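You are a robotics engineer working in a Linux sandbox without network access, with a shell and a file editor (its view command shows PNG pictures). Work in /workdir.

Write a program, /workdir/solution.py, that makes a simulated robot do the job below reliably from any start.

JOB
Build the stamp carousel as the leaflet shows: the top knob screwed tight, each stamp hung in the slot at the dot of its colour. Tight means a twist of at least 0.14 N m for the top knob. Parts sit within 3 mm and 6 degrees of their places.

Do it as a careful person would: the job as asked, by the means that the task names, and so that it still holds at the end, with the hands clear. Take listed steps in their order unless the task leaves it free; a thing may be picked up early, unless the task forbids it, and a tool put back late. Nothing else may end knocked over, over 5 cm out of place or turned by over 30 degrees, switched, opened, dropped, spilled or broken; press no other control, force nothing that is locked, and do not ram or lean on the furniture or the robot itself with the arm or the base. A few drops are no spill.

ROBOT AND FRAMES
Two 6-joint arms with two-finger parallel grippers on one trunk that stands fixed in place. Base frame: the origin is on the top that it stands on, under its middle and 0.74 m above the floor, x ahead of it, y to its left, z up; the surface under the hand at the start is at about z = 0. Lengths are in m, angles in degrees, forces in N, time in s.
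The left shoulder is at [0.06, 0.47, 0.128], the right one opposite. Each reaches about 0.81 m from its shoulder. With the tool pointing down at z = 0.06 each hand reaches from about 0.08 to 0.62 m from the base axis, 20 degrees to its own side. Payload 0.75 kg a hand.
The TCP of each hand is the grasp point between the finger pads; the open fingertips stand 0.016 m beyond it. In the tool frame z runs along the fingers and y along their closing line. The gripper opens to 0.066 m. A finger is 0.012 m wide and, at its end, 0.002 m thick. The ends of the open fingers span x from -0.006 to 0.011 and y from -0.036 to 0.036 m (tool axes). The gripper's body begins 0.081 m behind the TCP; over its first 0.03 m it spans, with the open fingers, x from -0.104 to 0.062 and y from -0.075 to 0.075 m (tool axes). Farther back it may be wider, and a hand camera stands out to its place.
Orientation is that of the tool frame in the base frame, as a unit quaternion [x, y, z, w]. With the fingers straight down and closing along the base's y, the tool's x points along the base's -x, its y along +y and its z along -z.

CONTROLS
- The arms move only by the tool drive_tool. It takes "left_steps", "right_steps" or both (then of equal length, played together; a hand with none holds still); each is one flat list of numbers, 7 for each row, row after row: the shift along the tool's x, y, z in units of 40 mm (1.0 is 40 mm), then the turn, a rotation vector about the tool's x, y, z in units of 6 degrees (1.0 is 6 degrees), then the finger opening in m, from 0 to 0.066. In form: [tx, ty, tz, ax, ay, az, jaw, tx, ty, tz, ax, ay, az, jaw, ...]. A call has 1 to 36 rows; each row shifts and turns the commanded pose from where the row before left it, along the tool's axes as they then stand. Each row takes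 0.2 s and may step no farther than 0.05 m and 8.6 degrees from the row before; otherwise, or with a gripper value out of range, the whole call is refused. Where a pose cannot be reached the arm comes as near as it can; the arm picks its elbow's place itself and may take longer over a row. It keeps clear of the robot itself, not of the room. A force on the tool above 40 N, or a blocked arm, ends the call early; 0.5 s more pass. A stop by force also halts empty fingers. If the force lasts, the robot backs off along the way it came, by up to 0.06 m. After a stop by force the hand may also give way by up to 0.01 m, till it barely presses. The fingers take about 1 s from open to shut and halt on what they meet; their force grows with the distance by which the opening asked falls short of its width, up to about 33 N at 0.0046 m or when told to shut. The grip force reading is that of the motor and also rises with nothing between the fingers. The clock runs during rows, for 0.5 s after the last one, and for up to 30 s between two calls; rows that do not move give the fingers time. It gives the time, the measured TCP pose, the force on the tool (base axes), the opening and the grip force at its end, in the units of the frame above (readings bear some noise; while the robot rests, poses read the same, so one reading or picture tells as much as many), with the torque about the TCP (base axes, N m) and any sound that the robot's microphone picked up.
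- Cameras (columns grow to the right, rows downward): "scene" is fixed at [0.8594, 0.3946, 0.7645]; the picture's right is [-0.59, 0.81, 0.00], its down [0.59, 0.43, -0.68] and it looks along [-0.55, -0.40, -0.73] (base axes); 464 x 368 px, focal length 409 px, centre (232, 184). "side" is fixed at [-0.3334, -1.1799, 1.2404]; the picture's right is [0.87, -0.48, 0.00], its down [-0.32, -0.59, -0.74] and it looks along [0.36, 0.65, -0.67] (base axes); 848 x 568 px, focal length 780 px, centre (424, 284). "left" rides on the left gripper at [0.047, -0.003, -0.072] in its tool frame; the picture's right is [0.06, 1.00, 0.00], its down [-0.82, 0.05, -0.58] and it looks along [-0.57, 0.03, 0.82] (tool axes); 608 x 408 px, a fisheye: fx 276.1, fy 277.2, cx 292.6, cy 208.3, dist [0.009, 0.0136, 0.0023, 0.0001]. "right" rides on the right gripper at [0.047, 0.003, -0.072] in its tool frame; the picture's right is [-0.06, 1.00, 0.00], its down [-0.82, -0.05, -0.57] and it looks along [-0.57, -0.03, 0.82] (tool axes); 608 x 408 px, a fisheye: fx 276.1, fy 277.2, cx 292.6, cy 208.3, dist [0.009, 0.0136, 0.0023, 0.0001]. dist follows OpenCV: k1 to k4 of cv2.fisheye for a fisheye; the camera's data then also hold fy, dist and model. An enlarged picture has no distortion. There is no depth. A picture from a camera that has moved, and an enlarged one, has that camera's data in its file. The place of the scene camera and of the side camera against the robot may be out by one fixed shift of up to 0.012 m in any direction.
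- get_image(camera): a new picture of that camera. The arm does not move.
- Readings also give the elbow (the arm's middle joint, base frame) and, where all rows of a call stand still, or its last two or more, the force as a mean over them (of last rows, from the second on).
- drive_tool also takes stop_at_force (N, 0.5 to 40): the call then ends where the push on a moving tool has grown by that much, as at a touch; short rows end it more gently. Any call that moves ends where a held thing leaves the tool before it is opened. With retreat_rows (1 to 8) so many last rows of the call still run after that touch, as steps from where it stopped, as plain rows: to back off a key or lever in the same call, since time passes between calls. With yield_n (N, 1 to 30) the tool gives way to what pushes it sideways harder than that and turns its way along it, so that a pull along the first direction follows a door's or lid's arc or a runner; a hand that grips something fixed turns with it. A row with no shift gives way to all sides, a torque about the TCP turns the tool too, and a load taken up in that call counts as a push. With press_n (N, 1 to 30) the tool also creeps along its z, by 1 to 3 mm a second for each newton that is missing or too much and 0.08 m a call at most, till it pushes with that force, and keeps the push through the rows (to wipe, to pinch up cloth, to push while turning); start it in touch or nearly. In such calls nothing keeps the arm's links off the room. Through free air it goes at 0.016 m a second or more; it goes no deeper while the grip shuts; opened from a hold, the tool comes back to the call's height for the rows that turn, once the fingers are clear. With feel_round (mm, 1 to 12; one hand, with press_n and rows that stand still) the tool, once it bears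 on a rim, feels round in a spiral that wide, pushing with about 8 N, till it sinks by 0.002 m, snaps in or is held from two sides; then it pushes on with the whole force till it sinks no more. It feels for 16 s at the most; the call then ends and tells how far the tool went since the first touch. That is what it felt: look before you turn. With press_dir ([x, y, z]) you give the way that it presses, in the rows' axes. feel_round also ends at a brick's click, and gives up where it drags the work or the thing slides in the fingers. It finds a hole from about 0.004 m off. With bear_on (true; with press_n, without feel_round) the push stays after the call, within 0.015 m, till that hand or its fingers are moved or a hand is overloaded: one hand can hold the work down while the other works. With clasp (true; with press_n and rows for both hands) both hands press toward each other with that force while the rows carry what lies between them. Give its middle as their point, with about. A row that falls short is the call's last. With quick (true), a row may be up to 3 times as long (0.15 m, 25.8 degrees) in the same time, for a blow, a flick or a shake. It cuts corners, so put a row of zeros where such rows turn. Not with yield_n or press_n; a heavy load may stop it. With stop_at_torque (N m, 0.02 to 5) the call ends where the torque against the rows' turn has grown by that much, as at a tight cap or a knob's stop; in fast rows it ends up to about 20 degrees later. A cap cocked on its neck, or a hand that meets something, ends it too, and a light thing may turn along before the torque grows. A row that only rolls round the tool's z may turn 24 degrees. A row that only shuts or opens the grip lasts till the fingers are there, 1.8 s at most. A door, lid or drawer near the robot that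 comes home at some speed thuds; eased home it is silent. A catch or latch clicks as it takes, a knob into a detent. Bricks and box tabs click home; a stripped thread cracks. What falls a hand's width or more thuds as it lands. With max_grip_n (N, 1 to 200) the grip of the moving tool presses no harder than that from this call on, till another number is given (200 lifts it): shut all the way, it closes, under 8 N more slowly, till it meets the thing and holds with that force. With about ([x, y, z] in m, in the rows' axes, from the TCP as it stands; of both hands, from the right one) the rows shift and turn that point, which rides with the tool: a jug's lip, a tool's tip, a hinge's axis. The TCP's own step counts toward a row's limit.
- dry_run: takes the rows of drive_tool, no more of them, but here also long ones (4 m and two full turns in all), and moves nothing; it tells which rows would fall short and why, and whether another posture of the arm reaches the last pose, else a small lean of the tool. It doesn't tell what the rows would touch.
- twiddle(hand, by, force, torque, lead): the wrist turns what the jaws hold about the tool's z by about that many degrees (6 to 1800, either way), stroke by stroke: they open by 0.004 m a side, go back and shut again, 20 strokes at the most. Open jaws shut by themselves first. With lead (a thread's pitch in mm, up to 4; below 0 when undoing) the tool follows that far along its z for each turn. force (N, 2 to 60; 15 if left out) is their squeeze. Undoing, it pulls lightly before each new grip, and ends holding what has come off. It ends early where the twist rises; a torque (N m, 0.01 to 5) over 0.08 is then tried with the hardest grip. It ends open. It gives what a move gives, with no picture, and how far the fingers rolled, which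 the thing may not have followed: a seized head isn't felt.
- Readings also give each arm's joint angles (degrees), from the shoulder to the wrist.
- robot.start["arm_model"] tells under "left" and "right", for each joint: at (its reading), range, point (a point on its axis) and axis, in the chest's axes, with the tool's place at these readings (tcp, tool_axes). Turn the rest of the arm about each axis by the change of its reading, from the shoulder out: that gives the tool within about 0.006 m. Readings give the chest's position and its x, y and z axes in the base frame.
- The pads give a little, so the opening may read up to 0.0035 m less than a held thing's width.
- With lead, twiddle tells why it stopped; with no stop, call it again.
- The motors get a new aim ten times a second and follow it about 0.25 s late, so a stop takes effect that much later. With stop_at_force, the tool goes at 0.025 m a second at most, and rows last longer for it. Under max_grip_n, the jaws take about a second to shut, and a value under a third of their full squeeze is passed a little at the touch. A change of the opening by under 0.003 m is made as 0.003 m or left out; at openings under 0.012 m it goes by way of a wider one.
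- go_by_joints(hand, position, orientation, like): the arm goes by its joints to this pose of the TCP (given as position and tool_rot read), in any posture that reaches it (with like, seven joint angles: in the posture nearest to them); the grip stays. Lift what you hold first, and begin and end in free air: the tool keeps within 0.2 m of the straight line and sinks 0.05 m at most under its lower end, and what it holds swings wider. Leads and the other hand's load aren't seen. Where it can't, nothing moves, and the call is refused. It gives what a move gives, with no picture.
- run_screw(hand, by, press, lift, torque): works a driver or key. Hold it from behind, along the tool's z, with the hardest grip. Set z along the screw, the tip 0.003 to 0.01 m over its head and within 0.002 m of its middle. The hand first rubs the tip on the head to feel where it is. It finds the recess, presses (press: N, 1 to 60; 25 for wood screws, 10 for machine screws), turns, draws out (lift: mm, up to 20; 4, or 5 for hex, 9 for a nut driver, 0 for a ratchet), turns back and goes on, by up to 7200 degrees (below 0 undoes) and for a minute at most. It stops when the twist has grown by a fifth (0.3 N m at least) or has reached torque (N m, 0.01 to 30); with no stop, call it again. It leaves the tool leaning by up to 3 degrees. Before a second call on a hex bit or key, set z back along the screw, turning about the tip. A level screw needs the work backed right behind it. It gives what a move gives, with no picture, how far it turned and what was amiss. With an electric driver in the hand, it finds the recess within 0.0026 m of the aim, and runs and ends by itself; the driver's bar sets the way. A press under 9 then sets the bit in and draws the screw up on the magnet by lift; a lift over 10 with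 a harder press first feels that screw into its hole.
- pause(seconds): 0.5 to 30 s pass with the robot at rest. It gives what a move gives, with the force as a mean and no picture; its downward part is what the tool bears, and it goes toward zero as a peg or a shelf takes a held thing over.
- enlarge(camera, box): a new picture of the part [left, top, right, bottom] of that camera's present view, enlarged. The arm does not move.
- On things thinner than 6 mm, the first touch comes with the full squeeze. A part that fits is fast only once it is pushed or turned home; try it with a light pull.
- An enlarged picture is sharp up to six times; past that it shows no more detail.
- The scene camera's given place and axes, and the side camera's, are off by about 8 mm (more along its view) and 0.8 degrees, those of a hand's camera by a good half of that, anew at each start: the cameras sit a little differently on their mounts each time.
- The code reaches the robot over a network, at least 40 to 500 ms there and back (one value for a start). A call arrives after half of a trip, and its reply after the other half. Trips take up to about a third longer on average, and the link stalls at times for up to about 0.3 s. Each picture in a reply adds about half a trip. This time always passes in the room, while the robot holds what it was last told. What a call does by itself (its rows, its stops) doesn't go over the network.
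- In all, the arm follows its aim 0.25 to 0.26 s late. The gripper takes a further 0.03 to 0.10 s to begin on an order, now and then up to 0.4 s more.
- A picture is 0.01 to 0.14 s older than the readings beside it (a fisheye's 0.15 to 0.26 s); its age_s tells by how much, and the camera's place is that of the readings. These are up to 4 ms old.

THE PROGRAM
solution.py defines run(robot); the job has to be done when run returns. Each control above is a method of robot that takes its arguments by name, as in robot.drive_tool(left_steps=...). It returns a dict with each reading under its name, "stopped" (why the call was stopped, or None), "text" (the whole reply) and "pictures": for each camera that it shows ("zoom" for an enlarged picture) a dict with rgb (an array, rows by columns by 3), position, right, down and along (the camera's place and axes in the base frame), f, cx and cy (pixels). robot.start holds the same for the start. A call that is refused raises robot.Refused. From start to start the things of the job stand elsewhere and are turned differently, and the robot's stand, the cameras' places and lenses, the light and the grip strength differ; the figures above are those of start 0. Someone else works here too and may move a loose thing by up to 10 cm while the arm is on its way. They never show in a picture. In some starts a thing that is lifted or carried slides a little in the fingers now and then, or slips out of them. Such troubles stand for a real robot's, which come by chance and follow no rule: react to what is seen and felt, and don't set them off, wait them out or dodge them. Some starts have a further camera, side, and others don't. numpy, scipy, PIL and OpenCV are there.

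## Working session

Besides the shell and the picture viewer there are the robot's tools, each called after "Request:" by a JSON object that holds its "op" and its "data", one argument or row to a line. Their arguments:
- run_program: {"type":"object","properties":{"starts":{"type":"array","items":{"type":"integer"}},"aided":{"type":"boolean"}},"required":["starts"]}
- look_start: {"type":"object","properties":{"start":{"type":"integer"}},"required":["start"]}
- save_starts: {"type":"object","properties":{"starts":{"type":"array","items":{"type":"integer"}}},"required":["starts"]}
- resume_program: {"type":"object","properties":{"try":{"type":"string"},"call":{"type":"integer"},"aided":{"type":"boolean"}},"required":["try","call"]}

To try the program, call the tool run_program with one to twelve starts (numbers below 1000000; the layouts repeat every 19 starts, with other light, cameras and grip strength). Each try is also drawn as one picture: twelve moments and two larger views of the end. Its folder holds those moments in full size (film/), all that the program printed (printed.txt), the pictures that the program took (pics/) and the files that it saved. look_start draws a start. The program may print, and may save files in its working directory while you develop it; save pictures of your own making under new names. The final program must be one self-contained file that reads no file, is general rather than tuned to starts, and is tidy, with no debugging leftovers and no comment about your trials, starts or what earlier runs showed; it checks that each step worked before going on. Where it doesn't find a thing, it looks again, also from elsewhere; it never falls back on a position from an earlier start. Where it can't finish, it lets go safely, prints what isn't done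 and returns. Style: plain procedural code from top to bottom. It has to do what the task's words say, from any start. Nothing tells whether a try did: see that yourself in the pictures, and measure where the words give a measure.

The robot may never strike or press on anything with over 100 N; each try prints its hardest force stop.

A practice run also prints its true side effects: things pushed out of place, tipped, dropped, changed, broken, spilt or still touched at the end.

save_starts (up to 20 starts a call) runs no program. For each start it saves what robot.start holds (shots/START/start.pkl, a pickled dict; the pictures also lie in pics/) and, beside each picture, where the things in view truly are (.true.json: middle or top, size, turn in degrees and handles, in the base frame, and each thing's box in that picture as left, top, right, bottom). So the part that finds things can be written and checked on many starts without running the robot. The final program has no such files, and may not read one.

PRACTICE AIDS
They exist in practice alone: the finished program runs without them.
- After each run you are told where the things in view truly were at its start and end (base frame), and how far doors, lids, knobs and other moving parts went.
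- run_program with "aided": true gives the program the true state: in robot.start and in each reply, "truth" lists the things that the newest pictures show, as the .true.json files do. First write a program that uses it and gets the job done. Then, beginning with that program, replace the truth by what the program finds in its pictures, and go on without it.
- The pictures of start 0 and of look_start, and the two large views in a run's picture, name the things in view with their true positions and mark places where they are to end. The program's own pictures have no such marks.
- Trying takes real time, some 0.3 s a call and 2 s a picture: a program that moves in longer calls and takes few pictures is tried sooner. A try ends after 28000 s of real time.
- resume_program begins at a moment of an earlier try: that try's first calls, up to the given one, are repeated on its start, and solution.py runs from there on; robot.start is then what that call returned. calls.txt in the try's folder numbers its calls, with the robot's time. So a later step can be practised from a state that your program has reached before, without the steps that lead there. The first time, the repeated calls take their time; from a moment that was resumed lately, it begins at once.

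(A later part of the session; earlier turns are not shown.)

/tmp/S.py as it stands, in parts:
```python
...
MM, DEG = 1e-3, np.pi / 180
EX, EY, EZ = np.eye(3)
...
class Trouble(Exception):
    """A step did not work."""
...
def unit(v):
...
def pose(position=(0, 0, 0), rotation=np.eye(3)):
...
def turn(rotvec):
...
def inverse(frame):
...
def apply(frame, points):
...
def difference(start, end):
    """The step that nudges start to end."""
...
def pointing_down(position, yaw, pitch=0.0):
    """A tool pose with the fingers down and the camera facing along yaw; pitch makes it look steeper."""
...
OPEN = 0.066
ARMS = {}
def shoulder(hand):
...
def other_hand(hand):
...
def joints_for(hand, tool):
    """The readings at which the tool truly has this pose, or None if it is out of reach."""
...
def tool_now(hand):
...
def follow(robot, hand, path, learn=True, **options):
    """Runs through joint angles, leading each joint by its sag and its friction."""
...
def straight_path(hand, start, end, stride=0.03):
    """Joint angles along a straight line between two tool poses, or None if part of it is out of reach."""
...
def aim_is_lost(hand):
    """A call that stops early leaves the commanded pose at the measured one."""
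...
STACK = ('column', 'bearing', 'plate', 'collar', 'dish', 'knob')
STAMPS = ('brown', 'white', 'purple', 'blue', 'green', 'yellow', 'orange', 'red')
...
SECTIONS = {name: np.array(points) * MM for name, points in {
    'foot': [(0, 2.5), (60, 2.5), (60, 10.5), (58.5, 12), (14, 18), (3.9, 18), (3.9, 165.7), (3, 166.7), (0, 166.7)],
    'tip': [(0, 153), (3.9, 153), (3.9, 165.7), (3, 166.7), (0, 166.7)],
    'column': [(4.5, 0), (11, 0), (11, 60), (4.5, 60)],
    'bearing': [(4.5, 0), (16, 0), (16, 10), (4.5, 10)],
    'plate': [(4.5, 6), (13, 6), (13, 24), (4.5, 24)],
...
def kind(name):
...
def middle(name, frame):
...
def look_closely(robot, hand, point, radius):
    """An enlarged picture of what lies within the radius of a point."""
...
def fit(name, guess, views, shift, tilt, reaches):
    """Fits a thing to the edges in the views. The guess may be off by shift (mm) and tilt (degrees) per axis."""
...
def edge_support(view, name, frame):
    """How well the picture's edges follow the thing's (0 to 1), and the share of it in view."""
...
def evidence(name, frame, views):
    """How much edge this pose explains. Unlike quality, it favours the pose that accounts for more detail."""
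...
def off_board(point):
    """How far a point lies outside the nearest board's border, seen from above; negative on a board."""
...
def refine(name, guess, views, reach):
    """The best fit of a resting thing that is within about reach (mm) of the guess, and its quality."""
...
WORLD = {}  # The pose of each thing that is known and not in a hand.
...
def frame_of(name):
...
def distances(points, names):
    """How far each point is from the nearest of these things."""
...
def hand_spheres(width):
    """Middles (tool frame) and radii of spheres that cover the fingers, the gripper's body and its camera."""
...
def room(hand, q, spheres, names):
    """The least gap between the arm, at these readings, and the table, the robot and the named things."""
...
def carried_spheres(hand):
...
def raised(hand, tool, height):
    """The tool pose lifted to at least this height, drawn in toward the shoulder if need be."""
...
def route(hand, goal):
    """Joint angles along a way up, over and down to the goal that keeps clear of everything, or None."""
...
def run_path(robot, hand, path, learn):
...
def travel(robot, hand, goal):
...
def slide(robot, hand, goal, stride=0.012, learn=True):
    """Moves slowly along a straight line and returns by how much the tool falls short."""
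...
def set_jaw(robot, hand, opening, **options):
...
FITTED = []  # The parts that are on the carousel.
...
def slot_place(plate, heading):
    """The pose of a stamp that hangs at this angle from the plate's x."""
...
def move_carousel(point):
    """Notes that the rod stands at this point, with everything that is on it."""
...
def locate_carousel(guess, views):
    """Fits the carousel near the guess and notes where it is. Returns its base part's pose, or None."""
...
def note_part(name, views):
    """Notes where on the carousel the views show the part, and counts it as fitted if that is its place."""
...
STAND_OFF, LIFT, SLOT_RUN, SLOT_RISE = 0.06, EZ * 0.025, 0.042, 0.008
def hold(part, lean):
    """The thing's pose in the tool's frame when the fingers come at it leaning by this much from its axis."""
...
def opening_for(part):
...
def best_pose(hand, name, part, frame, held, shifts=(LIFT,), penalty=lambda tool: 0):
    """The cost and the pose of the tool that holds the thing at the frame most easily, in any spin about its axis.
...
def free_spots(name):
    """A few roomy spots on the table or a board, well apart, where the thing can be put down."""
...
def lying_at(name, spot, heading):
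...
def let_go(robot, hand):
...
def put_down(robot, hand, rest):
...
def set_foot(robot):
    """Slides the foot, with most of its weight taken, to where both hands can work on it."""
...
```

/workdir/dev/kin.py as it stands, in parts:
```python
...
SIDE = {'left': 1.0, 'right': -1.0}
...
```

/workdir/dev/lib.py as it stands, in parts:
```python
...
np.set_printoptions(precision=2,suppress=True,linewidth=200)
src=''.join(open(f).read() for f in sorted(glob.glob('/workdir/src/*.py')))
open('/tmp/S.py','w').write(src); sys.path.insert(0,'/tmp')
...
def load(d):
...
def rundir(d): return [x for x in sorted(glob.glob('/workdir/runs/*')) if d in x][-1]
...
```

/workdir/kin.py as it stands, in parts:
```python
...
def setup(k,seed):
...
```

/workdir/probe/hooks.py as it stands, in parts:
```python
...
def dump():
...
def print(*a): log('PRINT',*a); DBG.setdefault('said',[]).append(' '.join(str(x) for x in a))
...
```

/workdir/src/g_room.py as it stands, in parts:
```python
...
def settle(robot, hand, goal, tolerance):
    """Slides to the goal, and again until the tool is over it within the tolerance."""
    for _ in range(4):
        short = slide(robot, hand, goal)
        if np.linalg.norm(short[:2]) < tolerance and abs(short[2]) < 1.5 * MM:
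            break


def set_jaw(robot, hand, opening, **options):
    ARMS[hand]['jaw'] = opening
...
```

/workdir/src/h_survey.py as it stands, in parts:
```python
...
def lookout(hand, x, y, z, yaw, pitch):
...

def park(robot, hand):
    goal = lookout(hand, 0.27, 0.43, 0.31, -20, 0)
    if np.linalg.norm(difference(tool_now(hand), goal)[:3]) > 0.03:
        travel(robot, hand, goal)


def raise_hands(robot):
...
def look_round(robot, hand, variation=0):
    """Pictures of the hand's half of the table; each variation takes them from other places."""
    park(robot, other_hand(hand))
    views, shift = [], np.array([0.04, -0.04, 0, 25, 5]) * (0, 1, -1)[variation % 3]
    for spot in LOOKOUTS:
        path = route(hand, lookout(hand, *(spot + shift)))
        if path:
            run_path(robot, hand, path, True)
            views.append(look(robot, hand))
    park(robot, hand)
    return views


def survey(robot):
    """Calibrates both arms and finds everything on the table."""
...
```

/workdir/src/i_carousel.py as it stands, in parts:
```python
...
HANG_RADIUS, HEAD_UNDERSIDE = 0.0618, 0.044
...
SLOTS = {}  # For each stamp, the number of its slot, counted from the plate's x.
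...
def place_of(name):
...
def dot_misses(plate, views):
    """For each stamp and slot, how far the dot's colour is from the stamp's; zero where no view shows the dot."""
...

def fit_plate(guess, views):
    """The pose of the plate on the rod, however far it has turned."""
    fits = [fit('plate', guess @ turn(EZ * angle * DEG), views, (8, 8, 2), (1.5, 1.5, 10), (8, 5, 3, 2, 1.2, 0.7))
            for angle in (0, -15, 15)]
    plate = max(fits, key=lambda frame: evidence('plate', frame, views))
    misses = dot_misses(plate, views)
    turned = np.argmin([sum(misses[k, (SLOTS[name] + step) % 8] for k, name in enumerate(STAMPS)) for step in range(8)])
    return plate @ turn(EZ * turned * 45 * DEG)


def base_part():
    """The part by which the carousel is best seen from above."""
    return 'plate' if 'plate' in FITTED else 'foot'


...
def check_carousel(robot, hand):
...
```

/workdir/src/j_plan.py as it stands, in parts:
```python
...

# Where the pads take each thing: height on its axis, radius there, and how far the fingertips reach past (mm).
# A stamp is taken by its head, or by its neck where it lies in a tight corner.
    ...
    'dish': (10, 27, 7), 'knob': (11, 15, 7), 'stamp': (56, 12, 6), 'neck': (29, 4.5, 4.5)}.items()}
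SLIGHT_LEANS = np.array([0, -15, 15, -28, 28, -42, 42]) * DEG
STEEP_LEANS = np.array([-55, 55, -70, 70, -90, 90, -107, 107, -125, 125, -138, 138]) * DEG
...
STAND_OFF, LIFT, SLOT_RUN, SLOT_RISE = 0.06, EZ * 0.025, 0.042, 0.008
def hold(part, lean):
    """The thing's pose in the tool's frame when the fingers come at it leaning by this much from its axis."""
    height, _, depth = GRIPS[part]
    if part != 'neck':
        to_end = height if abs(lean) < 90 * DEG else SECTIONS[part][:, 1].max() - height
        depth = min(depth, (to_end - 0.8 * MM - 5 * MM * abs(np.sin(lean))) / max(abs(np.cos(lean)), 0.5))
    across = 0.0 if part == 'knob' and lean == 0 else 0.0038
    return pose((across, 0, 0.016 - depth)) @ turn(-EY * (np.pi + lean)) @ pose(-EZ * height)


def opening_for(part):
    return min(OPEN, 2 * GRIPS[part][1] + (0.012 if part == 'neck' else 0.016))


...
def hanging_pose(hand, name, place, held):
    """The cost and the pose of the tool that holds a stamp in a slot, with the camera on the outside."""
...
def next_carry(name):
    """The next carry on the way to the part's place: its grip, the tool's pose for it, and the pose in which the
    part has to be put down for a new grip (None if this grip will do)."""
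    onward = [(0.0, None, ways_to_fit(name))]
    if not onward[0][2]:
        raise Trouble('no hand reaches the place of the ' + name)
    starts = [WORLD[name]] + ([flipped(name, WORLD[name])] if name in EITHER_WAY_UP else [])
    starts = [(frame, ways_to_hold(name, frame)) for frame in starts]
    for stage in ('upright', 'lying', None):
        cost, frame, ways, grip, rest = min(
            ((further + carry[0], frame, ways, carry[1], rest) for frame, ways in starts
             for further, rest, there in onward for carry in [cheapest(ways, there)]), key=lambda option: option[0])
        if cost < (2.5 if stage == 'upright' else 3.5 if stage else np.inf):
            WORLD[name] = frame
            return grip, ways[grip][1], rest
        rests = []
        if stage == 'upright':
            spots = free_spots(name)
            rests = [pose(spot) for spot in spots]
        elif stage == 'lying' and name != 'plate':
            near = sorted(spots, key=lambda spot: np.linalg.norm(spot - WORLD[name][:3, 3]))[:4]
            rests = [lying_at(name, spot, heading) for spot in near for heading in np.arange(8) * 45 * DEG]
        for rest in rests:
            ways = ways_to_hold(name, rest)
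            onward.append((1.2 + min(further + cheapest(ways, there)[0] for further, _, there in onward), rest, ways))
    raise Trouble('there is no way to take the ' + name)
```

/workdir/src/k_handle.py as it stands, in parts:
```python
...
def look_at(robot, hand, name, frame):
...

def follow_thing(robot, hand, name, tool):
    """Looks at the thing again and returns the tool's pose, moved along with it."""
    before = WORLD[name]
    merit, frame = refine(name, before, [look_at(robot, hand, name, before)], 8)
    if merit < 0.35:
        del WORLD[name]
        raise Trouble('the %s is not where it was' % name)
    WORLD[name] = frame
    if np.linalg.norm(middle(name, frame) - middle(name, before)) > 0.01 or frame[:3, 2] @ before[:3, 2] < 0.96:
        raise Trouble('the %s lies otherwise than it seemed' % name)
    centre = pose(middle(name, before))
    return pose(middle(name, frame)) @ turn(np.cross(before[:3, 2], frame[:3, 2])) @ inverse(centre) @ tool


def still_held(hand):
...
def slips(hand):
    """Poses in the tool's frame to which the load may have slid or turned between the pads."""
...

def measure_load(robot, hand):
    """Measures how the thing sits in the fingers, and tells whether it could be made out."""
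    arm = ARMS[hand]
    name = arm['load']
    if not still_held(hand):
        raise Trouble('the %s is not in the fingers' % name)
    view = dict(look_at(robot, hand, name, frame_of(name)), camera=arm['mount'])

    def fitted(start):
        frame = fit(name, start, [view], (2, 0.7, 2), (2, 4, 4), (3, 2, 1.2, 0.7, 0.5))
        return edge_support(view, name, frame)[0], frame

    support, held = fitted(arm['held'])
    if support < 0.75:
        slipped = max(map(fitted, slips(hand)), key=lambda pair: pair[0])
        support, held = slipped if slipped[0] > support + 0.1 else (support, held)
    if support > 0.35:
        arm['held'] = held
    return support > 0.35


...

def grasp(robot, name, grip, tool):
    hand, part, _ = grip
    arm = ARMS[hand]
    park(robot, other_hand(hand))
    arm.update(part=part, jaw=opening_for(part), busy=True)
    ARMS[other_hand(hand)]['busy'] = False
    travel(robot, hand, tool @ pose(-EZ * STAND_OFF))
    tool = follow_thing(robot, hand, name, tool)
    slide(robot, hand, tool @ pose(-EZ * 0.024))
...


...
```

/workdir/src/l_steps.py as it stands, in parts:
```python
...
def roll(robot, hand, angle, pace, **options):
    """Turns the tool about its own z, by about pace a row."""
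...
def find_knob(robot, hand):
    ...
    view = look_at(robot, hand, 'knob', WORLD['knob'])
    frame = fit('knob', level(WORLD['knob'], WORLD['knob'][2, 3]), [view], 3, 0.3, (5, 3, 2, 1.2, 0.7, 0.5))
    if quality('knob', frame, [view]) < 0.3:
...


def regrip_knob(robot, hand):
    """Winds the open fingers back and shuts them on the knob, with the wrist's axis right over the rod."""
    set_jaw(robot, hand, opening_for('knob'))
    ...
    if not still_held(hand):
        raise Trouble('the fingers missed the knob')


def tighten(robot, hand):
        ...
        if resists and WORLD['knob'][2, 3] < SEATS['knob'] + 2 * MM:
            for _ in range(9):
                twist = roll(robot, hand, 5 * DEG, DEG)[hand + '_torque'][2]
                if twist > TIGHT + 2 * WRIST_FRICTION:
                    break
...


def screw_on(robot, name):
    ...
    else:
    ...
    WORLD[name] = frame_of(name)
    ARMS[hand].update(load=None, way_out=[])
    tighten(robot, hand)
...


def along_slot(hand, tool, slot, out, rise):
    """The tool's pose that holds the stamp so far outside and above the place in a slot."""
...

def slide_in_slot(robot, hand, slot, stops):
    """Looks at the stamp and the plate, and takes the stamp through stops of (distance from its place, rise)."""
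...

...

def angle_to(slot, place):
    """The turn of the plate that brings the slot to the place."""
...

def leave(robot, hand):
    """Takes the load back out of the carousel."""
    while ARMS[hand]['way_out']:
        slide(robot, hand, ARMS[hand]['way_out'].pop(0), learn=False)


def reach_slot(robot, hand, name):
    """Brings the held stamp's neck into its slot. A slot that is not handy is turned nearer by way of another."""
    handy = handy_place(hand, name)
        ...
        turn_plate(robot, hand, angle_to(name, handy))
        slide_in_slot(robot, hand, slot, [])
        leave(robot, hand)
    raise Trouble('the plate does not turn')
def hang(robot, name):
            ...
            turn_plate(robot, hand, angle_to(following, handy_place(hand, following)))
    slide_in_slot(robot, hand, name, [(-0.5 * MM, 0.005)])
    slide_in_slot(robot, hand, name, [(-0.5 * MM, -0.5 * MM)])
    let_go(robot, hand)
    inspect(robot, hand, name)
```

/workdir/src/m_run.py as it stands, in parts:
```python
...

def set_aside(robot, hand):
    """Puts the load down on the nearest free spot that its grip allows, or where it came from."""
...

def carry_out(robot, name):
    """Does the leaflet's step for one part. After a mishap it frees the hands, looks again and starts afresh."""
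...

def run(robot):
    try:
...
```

```bash
cd /workdir && cat > /tmp/e.py <<'E'
from dev.ed import *
cut('i_carousel.py','def fit_plate','def base_part','''def fit_plate(guess, views):
    """The pose of the plate on the rod. It has turned by whole slots only if its dots clearly say so."""
    fits = [fit('plate', guess @ turn(EZ * angle * DEG), views, (8, 8, 2), (1.5, 1.5, 10), (8, 5, 3, 2, 1.2, 0.7))
            for angle in (0, -11, 11, 22)]
    plate = max(fits, key=lambda frame: evidence('plate', frame, views))
    plate = plate @ turn(EZ * np.round(difference(plate, guess)[5] / (45 * DEG)) * 45 * DEG)
    misses = dot_misses(plate, views)
    costs = [sum(misses[k, (SLOTS[name] + step) % 8] for k, name in enumerate(STAMPS)) + 4 * (step > 0) for step in range(8)]
    return plate @ turn(EZ * np.argmin(costs) * 45 * DEG)


''')
cut('k_handle.py','def follow_thing','    WORLD[name] = frame\n','''def follow_thing(robot, hand, name, tool):
    """Looks at the thing again and returns the tool's pose, moved along with it."""
    before = WORLD[name]
    view = look_at(robot, hand, name, before)
    merit, frame = refine(name, before, [view], 8)
    if merit < 0.35 and edge_support(view, name, frame)[0] < 0.68:
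        del WORLD[name]
        raise Trouble('the %s is not where it was' % name)
''')
cut('k_handle.py','def measure_load','def grasp(','''def load_view(robot, hand):
    """A picture of the load, placed in the tool's frame."""
    name = ARMS[hand]['load']
    if not still_held(hand):
        raise Trouble('the %s is not in the fingers' % name)
    return dict(look_at(robot, hand, name, frame_of(name)), camera=ARMS[hand]['mount'])


def measure_load(robot, hand):
    """Measures how the thing sits in the fingers, and tells whether it could be made out."""
    arm, view = ARMS[hand], load_view(robot, hand)

    def fitted(start):
        frame = fit(arm['load'], start, [view], (2, 0.7, 2), (2, 4, 4), (3, 2, 1.2, 0.7, 0.5))
        return edge_support(view, arm['load'], frame)[0], frame

    support, held = fitted(arm['held'])
    if support < 0.75:
        slipped = max(map(fitted, slips(hand)), key=lambda pair: pair[0])
        support, held = slipped if slipped[0] > support + 0.1 else (support, held)
    if support > 0.35:
        arm['held'] = held
    return support > 0.35


def check_load(robot, hand):
    if not measure_load(robot, hand):
        raise Trouble('the %s sits badly in the fingers' % ARMS[hand]['load'])


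''')
cut('l_steps.py','def slide_in_slot','def angle_to','''def look_in_slot(robot, hand, slot):
    """Measures the plate and the held stamp, of which only the head shows while its neck is in a slot."""
    arm = ARMS[hand]
    arm['way_out'] = [along_slot(hand, tool_now(hand), slot, SLOT_RUN, SLOT_RISE)]
    view = load_view(robot, hand)
    held = fit('head', arm['held'], [view], (2, 0.7, 2), 0.3, (3, 2, 1.2, 0.7, 0.5))
    if edge_support(view, 'head', held)[0] < 0.5:
        raise Trouble('the %s stamp has slipped in the fingers' % arm['load'])
    arm['held'] = held
    check_carousel(robot, hand)
    arm['way_out'] = [along_slot(hand, tool_now(hand), slot, SLOT_RUN, SLOT_RISE)]


def enter_slot(robot, hand, slots):
    """Brings the held stamp's neck into the first of these slots that can be reached, and returns which."""
    arm = ARMS[hand]
    for slot in slots:
        tool = hanging_pose(hand, arm['load'], place_of(slot), arm['held'])[1]
        path = None if tool is None else route(hand, along_slot(hand, tool, slot, SLOT_RUN, SLOT_RISE))
        if path:
            run_path(robot, hand, path, True)
            check_load(robot, hand)
            check_carousel(robot, hand)
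            outer, near, inner = (along_slot(hand, tool_now(hand), slot, out, SLOT_RISE) for out in (SLOT_RUN, 0.028, 0.003))
            if np.linalg.norm((outer - tool_now(hand))[:3, 3]) > 0.02:
                raise Trouble('the carousel has moved')
            arm['way_out'] = [outer]
            slide(robot, hand, near, 0.007)
            slide(robot, hand, inner, 0.007, learn=False)
            return slot
    raise Trouble('the %s stamp cannot be hung in this grip' % arm['load'])


''')
sub('l_steps.py','''        slide_in_slot(robot, hand, slot, [])
''','''        look_in_slot(robot, hand, slot)
''')
sub('l_steps.py','''    slide_in_slot(robot, hand, name, [(-0.5 * MM, 0.005)])
    slide_in_slot(robot, hand, name, [(-0.5 * MM, -0.5 * MM)])
    let_go''','''    for _ in range(4):
        look_in_slot(robot, hand, name)
        if (inverse(place_of(name)) @ frame_of(name) @ pose(EZ * HEAD_UNDERSIDE))[0, 3] < 0.7 * MM:
            break
        slide(robot, hand, along_slot(hand, tool_now(hand), name, -1.2 * MM, 0.005), 0.007, learn=False)
    slide(robot, hand, along_slot(hand, tool_now(hand), name, -0.8 * MM, -0.5 * MM), 0.007, learn=False)
    let_go''')
sub('l_steps.py',"3, 0.3, (5, 3, 2, 1.2, 0.7, 0.5))","(6, 6, 3), 0.3, (8, 5, 3, 2, 1.2, 0.7, 0.5))")
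sub('l_steps.py','''        raise Trouble('the fingers missed the knob')
''','''        raise Trouble('the fingers missed the knob')
    slide(robot, hand, pose(-EZ * 0.003) @ tool_now(hand), learn=False)
''')
sub('l_steps.py','''            for _ in range(9):
                twist = roll(robot, hand, 5 * DEG, DEG)[hand + '_torque'][2]
''','''            twist = 0
            for _ in range(9):
                twist = max(twist, roll(robot, hand, 5 * DEG, DEG)[hand + '_torque'][2])
''')
sub('l_steps.py','shuts them on the knob, with the wrist\'s axis right over the rod."""','shuts them on the knob, right over the rod and bearing lightly on it."""')
cut('j_plan.py','# Where the pads take','SLIGHT_LEANS =','''# Where the pads take each thing: height on its axis, radius there, how far the fingertips reach past, and how wide
# they open for it (mm). A stamp is taken by its head, or by its neck where it lies in a tight corner.
GRIPS = {part: np.array(grip) * MM for part, grip in {
    'foot': (95, 4, 8, 44), 'column': (56, 11, 7, 38), 'bearing': (6, 16, 5, 48), 'plate': (17.5, 13, 7, 42),
    'collar': (12, 10, 7, 36), 'dish': (10, 27, 7, 66), 'knob': (11, 15, 7, 46), 'stamp': (56, 12, 6, 40),
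    'neck': (29, 4.5, 4.5, 21)}.items()}
''')
sub('j_plan.py','height, _, depth = GRIPS[part]','height, _, depth, _ = GRIPS[part]')
sub('j_plan.py',"return min(OPEN, 2 * GRIPS[part][1] + (0.012 if part == 'neck' else 0.016))","return GRIPS[part][3]")
E
PYTHONPATH=. python /tmp/e.py && grep -n "===== knob" -A60 runs/032_start50/log.txt | cut -c1-170 | tail -42; grep -h "SOUND" runs/03*/log.txt | head
```

```text
137-204   knob [268.4 -45.2 162.5] sup 0.73 [([0.266, -0.042, 0.173], 0, -175.0)] [([0.266, -0.042, 0.083], 0, -92.0)]
138-205   jaw 0 [-1 -2 -1] w27.6 g24
139-206   roll 280 q6 140 tz 0.04 [1 4 -1] w27.3 g24
140-207   jaw 46 [1 0 -3] w46.2 g0
141-208   roll -280 q6 -140 tz -0.01 [-1 -4 -4] w46.2 g0
142-209   knob [268.3 -45.1 161.3] sup 0.67 [([0.265, -0.042, 0.172], 0, -98.0)] [([0.265, -0.042, 0.083], 0, -92.0)]
143-210   jaw 0 [-1 -0 1] w27.6 g24
144-211   roll 280 q6 139 tz 0.05 [-0 -1 -0] w27.6 g24
145-212   jaw 46 [4 8 3] w45.6 g0
146-213   roll -280 q6 -139 tz 0.00 [-0 -1 -4] w45.6 g0
147-214   knob [268.2 -46.8 160.5] sup 0.71 [([0.266, -0.043, 0.171], 0, -19.0)] [([0.266, -0.043, 0.083], 0, -94.0)]
148-215   slide r [268 -47 181] short [-0.7 -0.8 1.0][-0.2 0.0 0.3] [6 12 2] w45.6 g0
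149-216   slide r [268 -47 181] short [-0.0 0.7 0.6][0.2 -0.1 0.1] [0 2 -5] w45.6 g0
150-217   jaw 0 [-2 -2 -4] w27.3 g24
151-218   roll 280 q6 139 tz 0.07 [3 5 -0] w27.0 g24
152-219   jaw 46 [3 6 -1] w45.9 g0
153-220   roll -280 q6 -140 tz -0.02 [3 6 0] w45.9 g0
154-221   knob [268.5 -48.1 159.5] sup 0.66 [([0.265, -0.045, 0.17], 0, 66.0)] [([0.265, -0.045, 0.083], 0, -96.0)]
155-222   slide r [269 -48 180] short [-0.3 -0.7 -0.1][0.0 0.4 -0.2] [5 12 4] w45.9 g0
156-223   jaw 0 [0 0 -2] w26.7 g24
157-224   roll 280 q6 140 tz 0.07 [0 1 -3] w26.7 g23
158-225   jaw 46 [-1 -2 -3] w45.9 g0
159-226   roll -280 q6 -139 tz 0.01 [2 5 -0] w45.9 g0
160-227   knob [268.2 -50.7 158.6] sup 0.69 [([0.265, -0.047, 0.169], 0, 146.0)] [([0.265, -0.047, 0.083], 0, -104.0)]
161-228   slide r [268 -51 179] short [0.2 -0.7 0.7][-0.0 -0.1 0.0] [6 11 2] w45.9 g0
162-229   jaw 0 [4 10 -0] w27.3 g24
163-230   roll 280 q6 140 tz 0.05 [3 6 0] w27.3 g24
164-231   jaw 46 [2 4 -2] w46.2 g0
165-232   roll -280 q6 -140 tz -0.04 [0 -0 -3] w46.2 g0
166-233   knob [268.4 -52.4 157.5] sup 0.68 [([0.266, -0.049, 0.168], 0, -134.0)] [([0.266, -0.049, 0.083], 0, -106.0)]
167-234   slide r [268 -52 177] short [0.0 0.6 -0.2][-0.1 -0.2 0.0] [6 11 2] w46.2 g0
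168-235   jaw 0 [4 8 1] w27.6 g24
169-236   roll 280 q6 140 tz 0.05 [3 6 -0] w27.6 g24
170-237   jaw 46 [2 3 -1] w45.6 g0
171-238   roll -280 q6 -140 tz 0.02 [3 6 -1] w45.6 g0
172-239   knob [269.9 -55.2 156.6] sup 0.64 [([0.267, -0.052, 0.167], 0, -54.0)] [([0.267, -0.052, 0.083], 0, -110.0)]
173-240   slide r [270 -55 177] short [0.4 -1.2 -0.9][-0.2 0.0 0.0] [5 11 2] w45.6 g0
174-241   slide r [270 -55 177] short [-0.3 0.5 0.5][-0.1 -0.0 0.4] [6 12 2] w45.6 g0
175-242   jaw 0 [5 10 1] w27.0 g24
176-243   roll 280 q6 139 tz 0.05 [2 4 -0] w26.7 g24
177-244   jaw 46 [5 9 1] w45.9 g0
178-245   roll -280 q6 -140 tz 0.00 [2 4 -2] w45.9 g0
```

```bash
cd /workdir && grep "===== knob" -A62 runs/032_start36/log.txt | cut -c1-150 | tail -40 | grep -v "roll -2"; grep "===== knob" -A90 runs/032_start53/log.txt | grep "knob \[\|roll 2\|jaw 0" | cut -c1-60
```

```text
285   jaw 46 [-1 -4 -2] w46.2 g0
287   knob [235.4 -43.5 161.9] sup 0.61 [([0.232, -0.041, 0.172], 0, 116.0)] [([0.232, -0.041, 0.083], 0, -97.0)]
288   slide r [235 -43 182] short [-1.3 0.0 -0.1][-0.3 0.2 -0.1] [5 12 3] w46.2 g0
289   slide r [235 -43 182] short [0.0 1.0 -0.1][0.2 0.0 -0.1] [-3 -8 -4] w46.2 g0
290   jaw 0 [-1 -4 -0] w27.7 g21
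291   roll 280 q6 140 tz 0.06 [1 0 0] w27.7 g21
292   jaw 46 [2 4 2] w45.6 g0
294   knob [235.5 -44.1 160.0] sup 0.64 [([0.232, -0.042, 0.171], 0, -163.0)] [([0.232, -0.042, 0.083], 0, -97.0)]
295   slide r [236 -44 180] short [0.3 -2.3 0.6][-0.2 0.1 -0.1] [5 13 2] w45.6 g0
296   slide r [236 -44 180] short [0.3 0.9 1.4][0.3 -0.2 -0.0] [3 7 -1] w45.6 g0
297   slide r [236 -44 180] short [-0.3 -0.2 -1.7][-0.2 0.0 0.2] [-0 0 -4] w45.6 g0
298   jaw 0 [-1 -1 -2] w27.7 g20
299   roll 280 q6 139 tz 0.03 [2 3 -1] w27.7 g21
300   jaw 46 [-0 -1 -10] w45.6 g0
302 PRINT Trying again: the knob is not where it was
318   carousel [-6.8 -3.6 0.4] tilt[0.0 -0.1] yaw 30.6 sup 0.80
318   noted knob False [-0.0 -0.2 4.5] sup 0.44
318   review True missing []
320   refine knob q 0.73 [-0.2 0.3 -0.2] [0.1 0.8 -0.0]
321   slide r [229 -47 203] short [0.0 0.4 2.1][0.0 -0.1 -0.0] [5 12 4] w45.6 g0
322   refine knob q 0.62 [-0.1 -0.1 0.2] [0.3 -0.5 0.0]
323   slide r [228 -48 187] short [-0.8 2.1 0.9][0.0 -0.0 -0.0] [4 12 4] w45.6 g0
324   slide r [228 -48 179] short [-1.5 0.6 -1.9][-0.5 0.2 0.1] [1 1 4] w45.6 g0
325   slide r [228 -48 179] short [0.3 0.8 -0.5][0.0 -0.0 -0.0] [-3 -8 -4] w45.6 g0
326   jaw 0 [-3 -10 0] w26.9 g21
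327   roll 140 q6 139 tz 0.05 [-4 -10 0] w26.9 g22
328   jaw 46 [-0 -1 0] w45.9 g0
330   knob [228.1 -48.0 159.4] sup 0.66 [([0.225, -0.046, 0.17], 0, -43.0)] [([0.225, -0.046, 0.083], 0, -62.0)]
331   slide r [228 -48 179] short [0.5 -2.2 -0.4][0.1 -0.0 -0.1] [3 9 2] w45.9 g0
332   slide r [228 -48 179] short [-0.1 -1.6 1.2][0.2 -0.1 -0.1] [4 12 4] w45.9 g0
333   slide r [228 -48 179] short [-0.5 -0.5 1.8][0.3 -0.1 -0.1] [4 13 2] w45.9 g0
334   slide r [228 -48 179] short [0.2 1.2 0.1][-0.2 0.1 0.0] [4 13 2] w45.9 g0
335   slide r [228 -48 179] short [-0.5 0.9 -1.0][0.0 -0.0 0.0] [-5 -9 -4] w45.9 g0
336   slide r [228 -48 179] short [-0.6 -1.1 -1.3][-0.3 0.4 0.1] [-2 -6 -0] w45.9 g0
337   slide r [228 -48 179] short [1.7 0.1 -0.1][0.1 -0.4 0.1] [1 2 2] w45.9 g0
338   slide r [228 -48 179] short [0.3 0.2 1.4][0.2 0.0 0.0] [-1 -3 -0] w45.9 g0
206   jaw 0 [2 -0 3] w27.3 g33
208   load knob [0.3 0.0 0.1][-0.0 -0.2 0.0] True sup 0.88
214   load knob [0.1 -0.0 -0.1][0.0 0.0 0.0] True sup 0.73
218   load knob [-0.0 0.1 0.0][-0.1 -0.1 -0.0] True sup 0.59
222   knob [223.4 -38.1 162.4] sup 0.67 [([0.229, -0.037, 0.
226   jaw 0 [-1 -4 -0] w26.9 g33
227   roll 279 q6 140 tz 0.07 [3 2 4] w26.9 g33
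230   knob [224.3 -39.3 161.4] sup 0.67 [([0.23, -0.039, 0.1
234   jaw 0 [-0 -0 -0] w26.5 g33
235   roll 279 q6 139 tz 0.03 [-1 -4 -1] w26.5 g33
238   knob [224.8 -39.8 160.2] sup 0.61 [([0.231, -0.039, 0.
243   jaw 0 [-0 -4 0] w26.9 g33
244   roll 280 q6 140 tz 0.06 [2 3 -0] w26.9 g34
247   knob [224.5 -39.6 159.3] sup 0.63 [([0.23, -0.039, 0.1
250   jaw 0 [2 6 0] w27.3 g33
251   roll 280 q6 140 tz 0.07 [1 3 -3] w27.3 g33
254   knob [225.0 -40.1 158.5] sup 0.58 [([0.231, -0.04, 0.1
263   jaw 0 [3 8 -0] w26.9 g33
264   roll 279 q6 140 tz 0.02 [1 2 -4] w26.9 g33
267   knob [225.6 -41.2 157.4] sup 0.57 [([0.231, -0.041, 0.
269   jaw 0 [1 2 -1] w26.5 g33
270   roll 279 q6 140 tz 0.06 [2 7 -0] w26.5 g33
273   knob [225.3 -42.1 157.2] sup 0.60 [([0.231, -0.042, 0.
274   jaw 0 [1 3 -0] w26.9 g33
275   roll 279 q6 139 tz 0.06 [0 -1 -2] w26.9 g33
278   knob [225.1 -43.0 155.7] sup 0.58 [([0.231, -0.042, 0.
280   jaw 0 [4 9 -0] w27.3 g33
282   roll 280 q6 11 tz -0.25 [-1 -4 0] w27.3 g32
285   knob [225.1 -46.4 155.4] sup 0.60 [([0.231, -0.046, 0.
290   jaw 0 [-2 -4 1] w27.3 g33
```

```bash
cd /workdir && cat > /tmp/e.py <<'E'
from dev.ed import *
import re,glob
for f in glob.glob('src/*.py'):
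    s=open(f).read(); s=s.replace("way_out=[]","way_out=None"); s=re.sub(r"\['way_out'\] = \[(.*)\]\n",r"['way_out'] = \1\n",s); open(f,'w').write(s)
cut('l_steps.py','def leave','def reach_slot','''def leave(robot, hand):
    """Takes the load back out of the carousel."""
    if ARMS[hand]['way_out'] is not None:
        slide(robot, hand, ARMS[hand]['way_out'], learn=False)
        ARMS[hand]['way_out'] = None


''')
cut('m_run.py','def set_aside','def carry_out','''def lower_and_let_go(robot, hand):
    """Lowers the load right where it is, until it bears on something."""
    tool = tool_now(hand)
    path = straight_path(hand, tool, pose(-EZ * apply(tool, carried_spheres(hand)[:, :3])[:, 2].min()) @ tool, 0.01)
    if path and follow(robot, hand, path, False, stop_at_force=14)['stopped']:
        aim_is_lost(hand)
    let_go(robot, hand)


def set_aside(robot, hand):
    """Puts the load down on the nearest free spot that its grip allows, or where it came from."""
    arm = ARMS[hand]
    name = arm['load']
    if name != 'foot':
        measure_load(robot, hand)
        spots = sorted(free_spots(name), key=lambda spot: np.linalg.norm(spot - tool_now(hand)[:3, 3]))
        rests = [pose(spot) for spot in spots] + [arm['source']]
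        if name != 'plate':
            rests += [lying_at(name, spot, heading) for spot in spots[:4] for heading in np.arange(8) * 45 * DEG]
        for rest in rests:
            tool = best_pose(hand, name, arm['part'], rest, arm['held'])[1]
            if tool is not None and route(hand, pose(LIFT) @ tool):
                put_down(robot, hand, rest)
                return
    lower_and_let_go(robot, hand)


def free_hands(robot):
    """Backs out of the work, puts down what is held and takes both hands out of the way."""
    for hand, arm in ARMS.items():
        if arm['load'] and not still_held(hand):
            arm.update(load=None, way_out=None)
        if arm['jaw'] == 0 and not arm['load']:
            set_jaw(robot, hand, opening_for(arm['part']))
            slide(robot, hand, raised(hand, tool_now(hand), tool_now(hand)[2, 3] + 0.03))
        leave(robot, hand)
        if arm['load']:
            set_aside(robot, hand)
        if route(hand, parking_pose(hand)) is None:
            slide(robot, hand, raised(hand, tool_now(hand), 0.28))
        park(robot, hand)


def check_stamps(robot):
    """Looks down on the carousel; a stamp that no longer hangs in its place no longer counts as fitted."""
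    for hand in sorted(SIDE, key=lambda hand: not ARMS[hand]['busy']):
        outward = unit((WORLD['foot'][:3, 3] - shoulder(hand)) * [1, 1, 0])
        ARMS[hand]['jaw'] = OPEN
        path = route(hand, pointing_down(apply(WORLD['foot'], EZ * 0.27) - 0.075 * outward,
                                         np.arctan2(outward[1], outward[0]), 15 * DEG))
        if path:
            park(robot, other_hand(hand))
            run_path(robot, hand, path, True)
            views = [look_closely(robot, hand, WORLD['plate'][:3, 3], 0.095)]
            if locate_carousel(WORLD['plate'], views) is not None:
                for name in [name for name in STAMPS if name in FITTED]:
                    FITTED.remove(name)
                    note_part(name, views)
                return
    raise Trouble('the carousel cannot be checked')


''')
sub('h_survey.py','''def park(robot, hand):
    goal = lookout(hand, 0.27, 0.43, 0.31, -20, 0)
    if np.linalg.norm(difference(tool_now(hand), goal)[:3]) > 0.03:
        travel(robot, hand, goal)
''','''def parking_pose(hand):
    return lookout(hand, 0.27, 0.43, 0.31, -20, 0)


def park(robot, hand):
    if np.linalg.norm((tool_now(hand) - parking_pose(hand))[:3, 3]) > 0.03:
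        travel(robot, hand, parking_pose(hand))
''')
sub('h_survey.py','''    park(robot, other_hand(hand))
    views,''','''    park(robot, other_hand(hand))
    ARMS[hand]['jaw'] = OPEN
    views,''')
cut('m_run.py','def run(robot)',None,'''def build(robot):
    raise_hands(robot)
    survey(robot)
    if all(carry_out(robot, name) for name in STACK):
        for _ in range(3):
            for name in STAMPS:
                if name not in FITTED:
                    carry_out(robot, name)
            if any(arm['jaw'] == 0 for arm in ARMS.values()):
                free_hands(robot)
            check_stamps(robot)
            if all(name in FITTED for name in STAMPS):
                return


def run(robot):
    for stage in (build, free_hands):
        try:
            stage(robot)
        except (Trouble, robot.Refused) as trouble:
            print('Stopped:', trouble)
    undone = [name for name in STACK + STAMPS if name not in FITTED]
    print('Not fitted: ' + ', '.join(undone) if undone else 'The carousel is built.')
''')
E
PYTHONPATH=. python /tmp/e.py && grep -n "way_out" src/*.py | cut -c1-150; sed -i 's/way_out=\[\]/way_out=None/' kin.py
cat > t54.py <<'E'
from dev.lib import *
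W=pickle.load(open('worlds.pkl','rb'))
for k,r in ((17,'032_start36'),(18,'032_start37')):
    st=pickle.load(open(rundir(r)+'/states.pkl','rb')); W[k]=st[min(st)][1]
pickle.dump(W,open('worlds.pkl','wb')); print(sorted(W))
E
python t54.py; (python kin.py h0 1 > /tmp/k0.txt 2>&1 &); python kin.py h1 1 > /tmp/k1.txt 2>&1; sleep 30; cat /tmp/k0.txt /tmp/k1.txt | cut -c1-420
```

```text
src/b_arm.py:165:    ARMS[hand] = dict(errors=np.zeros(12), bias=np.zeros(6), aim=tool, jaw=OPEN, load=None, way_out=None, busy=False,
src/k_handle.py:107:    arm.update(load=None, way_out=None)
src/l_steps.py:71:    arm['way_out'] = pose(EZ * 0.02) @ aligned(hand, tool, tip)
src/l_steps.py:199:    ARMS[hand].update(load=None, way_out=None)
src/l_steps.py:215:    arm['way_out'] = along_slot(hand, tool_now(hand), slot, SLOT_RUN, SLOT_RISE)
src/l_steps.py:222:    arm['way_out'] = along_slot(hand, tool_now(hand), slot, SLOT_RUN, SLOT_RISE)
src/l_steps.py:238:            arm['way_out'] = outer
src/l_steps.py:266:    if ARMS[hand]['way_out'] is not None:
src/l_steps.py:267:        slide(robot, hand, ARMS[hand]['way_out'], learn=False)
src/l_steps.py:268:        ARMS[hand]['way_out'] = None
src/m_run.py:37:            arm.update(load=None, way_out=None)
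[0, 1, 2, 3, 4, 5, 6, 7, 8, 9, 10, 11, 12, 13, 14, 15, 16, 17, 18]
0 1 t=751 calls=308 cpu=58 [23.5  -4.08] purple:r-70>U50,-37 blue:r107>L50,-34 blue:r55>U48,-50 !The carousel is built.
2 1 t=634 calls=262 cpu=29 [23.2  -3.99] !The carousel is built.
4 1 t=1041 calls=359 cpu=33 [22.53 -3.93] !the brown cannot be found !Not fitted: brown
6 1 t=790 calls=321 cpu=77 [23.61 -3.98] collar:l-55>U44,26 knob:r-138>L44,-51 knob:r42>U44,-50 purple:r-107N>L44,-53 purple:r55>U44,-50 !The carousel is built.
8 1 t=635 calls=262 cpu=33 [23.34 -4.03] yellow:r-70>U45,-37 !The carousel is built.
10 1 t=699 calls=290 cpu=50 [19.86  0.03] knob:r-138>L42,-45 knob:r42>U30,-42 !The carousel is built.
12 1 t=627 calls=261 cpu=20 [26.87 -4.27] !The carousel is built.
14 1 t=679 calls=274 cpu=27 [23.42 -4.56] !The carousel is built.
16 1 t=699 calls=288 cpu=34 [21.94 -2.49] yellow:r-70>U47,-34 !The carousel is built.
18 1 t=656 calls=266 cpu=23 [22.52 -3.95] !The carousel is built.
1 1 t=1205 calls=489 cpu=80 [22.41 -2.07] collar:l-55>U50,29 !the plate does not turn yellow:r-107N>L41,-34 yellow:r55>U41,-37 !The carousel is built.
3 1 t=696 calls=284 cpu=52 [23.31 -4.08] purple:r-125>L50,-34 purple:r55>U42,-48 !The carousel is built.
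5 1 t=615 calls=258 cpu=30 [22.82 -4.06] !The carousel is built.
7 1 t=693 calls=283 cpu=53 [26.05 -4.26] blue:r-90N>L42,-43 blue:r55>U42,-47 !The carousel is built.
9 1 t=108 calls=38 cpu=42 [23.51 -3.99] !there is no way to take the bearing !Not fitted: bearing, plate, collar, dish, knob, brown, white, purple, blue, green, yellow, orange, red
11 1 t=699 calls=287 cpu=46 [23.07 -3.86] yellow:r-125>L51,-34 yellow:r55>U42,-47 !The carousel is built.
13 1 t=702 calls=287 cpu=59 [26.38 -4.1 ] collar:l-55>U48,28 purple:r-107>L42,-53 purple:r55>U42,-50 !The carousel is built.
15 1 t=636 calls=266 cpu=26 [22.45 -3.8 ] !The carousel is built.
17 1 t=702 calls=288 cpu=28 [23.57 -3.99] yellow:r-55>U42,-50 !The carousel is built.
```

```bash
cd /workdir && cat > t55.py <<'E'
import sys; sys.argv=['kin.py']
from kin import *
r=setup(9,1)
for n in WORLD: print(n,(middle(n,WORLD[n]) if kind(n) in SECTIONS else WORLD[n][:3,3])/MM,WORLD[n][:3,2] if kind(n) in SECTIONS else WORLD[n][:3,0])
f=WORLD['bearing']; print(off_board(f[:3,3])/MM)
sp=hand_spheres(opening_for('bearing')); names=[n for n in WORLD if n!='bearing' and n!='column']
for lean in (0,-15,15,-28,28,-42,42,55):
    out=[]
    for spin in range(0,360,20):
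        tool=f@turn(EZ*spin*DEG)@inverse(hold('bearing',lean*DEG)); q=joints_for('left',tool)
        if q is None: out.append('-'); continue
        g={n:room('left',q,sp,[n] if n else []) for n in ['']+names}; n=min(g,key=g.get); out.append('%s%.0f'%(n[:2],g[n]/MM))
    print(lean,' '.join(out))
E
python t55.py; python kin.py 1 1 v
```

```text
leaflet [557.94  -6.79   0.18] [ 1.   -0.03  0.  ]
parts board [303.08 208.53  -0.18] [1.   0.09 0.  ]
stamp board [ 307.79 -318.43    0.31] [ 1.  0. -0.]
foot [317.31 -38.24  83.93] [-0. -0.  1.]
plate [312.   176.24  20.  ] [-0. -0.  1.]
dish [ 335.03 -472.57   17.95] [-0.01 -0.35  0.94]
knob [ 273.15 -437.18   18.86] [-0.  0.  1.]
collar [236.42 283.01  18.53] [ 0. -0.  1.]
blue [ 251.12 -380.15   40.73] [0. 0. 1.]
green [ 272.34 -190.4    40.4 ] [-0.  0.  1.]
purple [ 397.94 -306.57   40.  ] [-0.03  0.01  1.  ]
red [ 352.41 -248.05   40.77] [ 0. -0.  1.]
yellow [ 317.85 -354.27   40.38] [0. 0. 1.]
orange [ 272.7  -306.73   40.25] [-0.01  0.01  1.  ]
white [ 272.64 -248.43   40.46] [-0.    0.01  1.  ]
bearing [397.02 356.1    4.85] [-0.1   0.07  0.99]
brown [ 352.85 -190.11   39.85] [-0.01 -0.    1.  ]
column [346.22 312.8   38.  ] [0. 0. 1.]
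15.039519706328026
0 -2 -2 -2 -2 -2 -2 pa-3 pa-6 - -2 -2 -2 -2 -2 -2 pa-2 pa-7 pa-7
-15 -2 -2 -3 -2 -2 -1 pa-2 pa-7 - - -2 -2 -3 -2 -2 pa-3 pa-6 pa-7
15 pa-1 -2 -2 -2 -2 -2 pa-3 pa-6 pa-7 -2 -2 -2 -2 -2 -1 pa-2 pa-7 pa-5
-28 -2 -2 -3 -3 -2 -1 pa-3 pa-7 - - -2 -2 -3 -2 -2 pa-3 pa-5 -
28 pa-1 -2 -2 -2 -2 -2 pa-3 pa-5 - pa-2 -2 -2 -2 -2 -1 pa-3 pa-7 pa-4
-42 - -2 -3 -3 -2 -1 pa-4 pa-7 - - -2 -3 -3 -2 -2 pa-1 - -
42 -1 -2 -2 -2 -7 -10 -11 - - - pa-10 pa-11 pl-8 pl-6 pa-2 pa-5 pa-7 pa-3
55 -15 -21 -28 -34 -39 -42 -43 - - - pa-40 pa-41 pa-37 pa-31 pa-24 -11 le-18 -10
1 1 t=1205 calls=489 cpu=59 [22.41 -2.07] column:l-28 bearing:l-15 plate:l-15 collar:l-55>U50,29 collar:l-15 dish:r0 knob:r0 brown:r0 @-59 @-119 @-144 @-144 @-144 @-144 !the plate does not turn brown:r0 @-144 @-144 @-144 @-144 @-144 @-144 !the plate does not turn white:r0 @-144 @-144 @-144 @-144 @-144 @-144 !the plate does not turn white:r0 @-144 @-144 @-144 @-144 @-144 @-144 !the plate does not turn purple:r-15 @-144 blue:r0 @-64 @-120 green:r-15 @-105 yellow:r-107N>L41,-34 yellow:r55>U41,-37 yellow:r0 @-100 orange:r0 @-100 red:r0 @-100 brown:r0 @-145 white:r0 @-130 !The carousel is built.
```

```bash
cd /workdir && cat > t56.py <<'E'
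import sys; sys.argv=['kin.py']
from kin import *
for k in range(19):
    r=setup(k,1); set_foot(r); FITTED.extend(STACK); WORLD['plate']=pose(); move_carousel(WORLD['foot'][:3,3])
    c=WORLD['foot'][:3,3]
    for h in ('right','left')[:1+(k in (1,10))]:
      for lean in (0,-15,15)[:1+2*(k==1)]:
        s=''
        for a in range(-180,180,5):
            cost,tool=hanging_pose(h,'brown',slot_place(WORLD['plate'],a*DEG),hold('stamp',lean*DEG))
            s+='.' if tool is None else str(min(9,int(cost*3)))
        print('%2d %s %3d'%(k,h[0],lean),s,'near %.0f'%(min(distances(c+np.outer([.02,.06],EZ),STAMPS))/MM))
E
python t56.py
```

```text
 0 r   0 0....0000000000000000000000000000000000012346799.....98654211000....0000 near 157
 1 r   0 .......00000000......000000000000000000012346...........54221000........ near 104
 1 r -15 .......00000000......00000000000000001.................................. near 104
 1 r  15 000000000000000......000000000000000000001234579....99753211000000000000 near 104
 1 l   0 .......012.........................21000000000000000000000000000........ near 104
 1 l -15 ......................................4100000000000000000000000......... near 104
 1 l  15 000000000000012..........97542110000000000000000000000000000000000000000 near 104
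 2 r   0 ......00000000000000000000.000000000000012345789.....99754321000.....000 near 121
 3 r   0 0....000000000000000000000..0000000000012345789.....997543210000....0000 near 121Traceback (most recent call last):
  File "/workdir/t56.py", line 12, in <module>
    print('%2d %s %3d'%(k,h[0],lean),s,'near %.0f'%(min(distances(c+np.outer([.02,.06],EZ),STAMPS))/MM))
                                                        ~~~~~~~~~^^^^^^^^^^^^^^^^^^^^^^^^^^^^^^^^^
  File "/tmp/S.py", line 949, in distances
    x, y, z = apply(inverse(WORLD[name]), points).T
                            ~~~~~^^^^^^
KeyError: 'brown'
```

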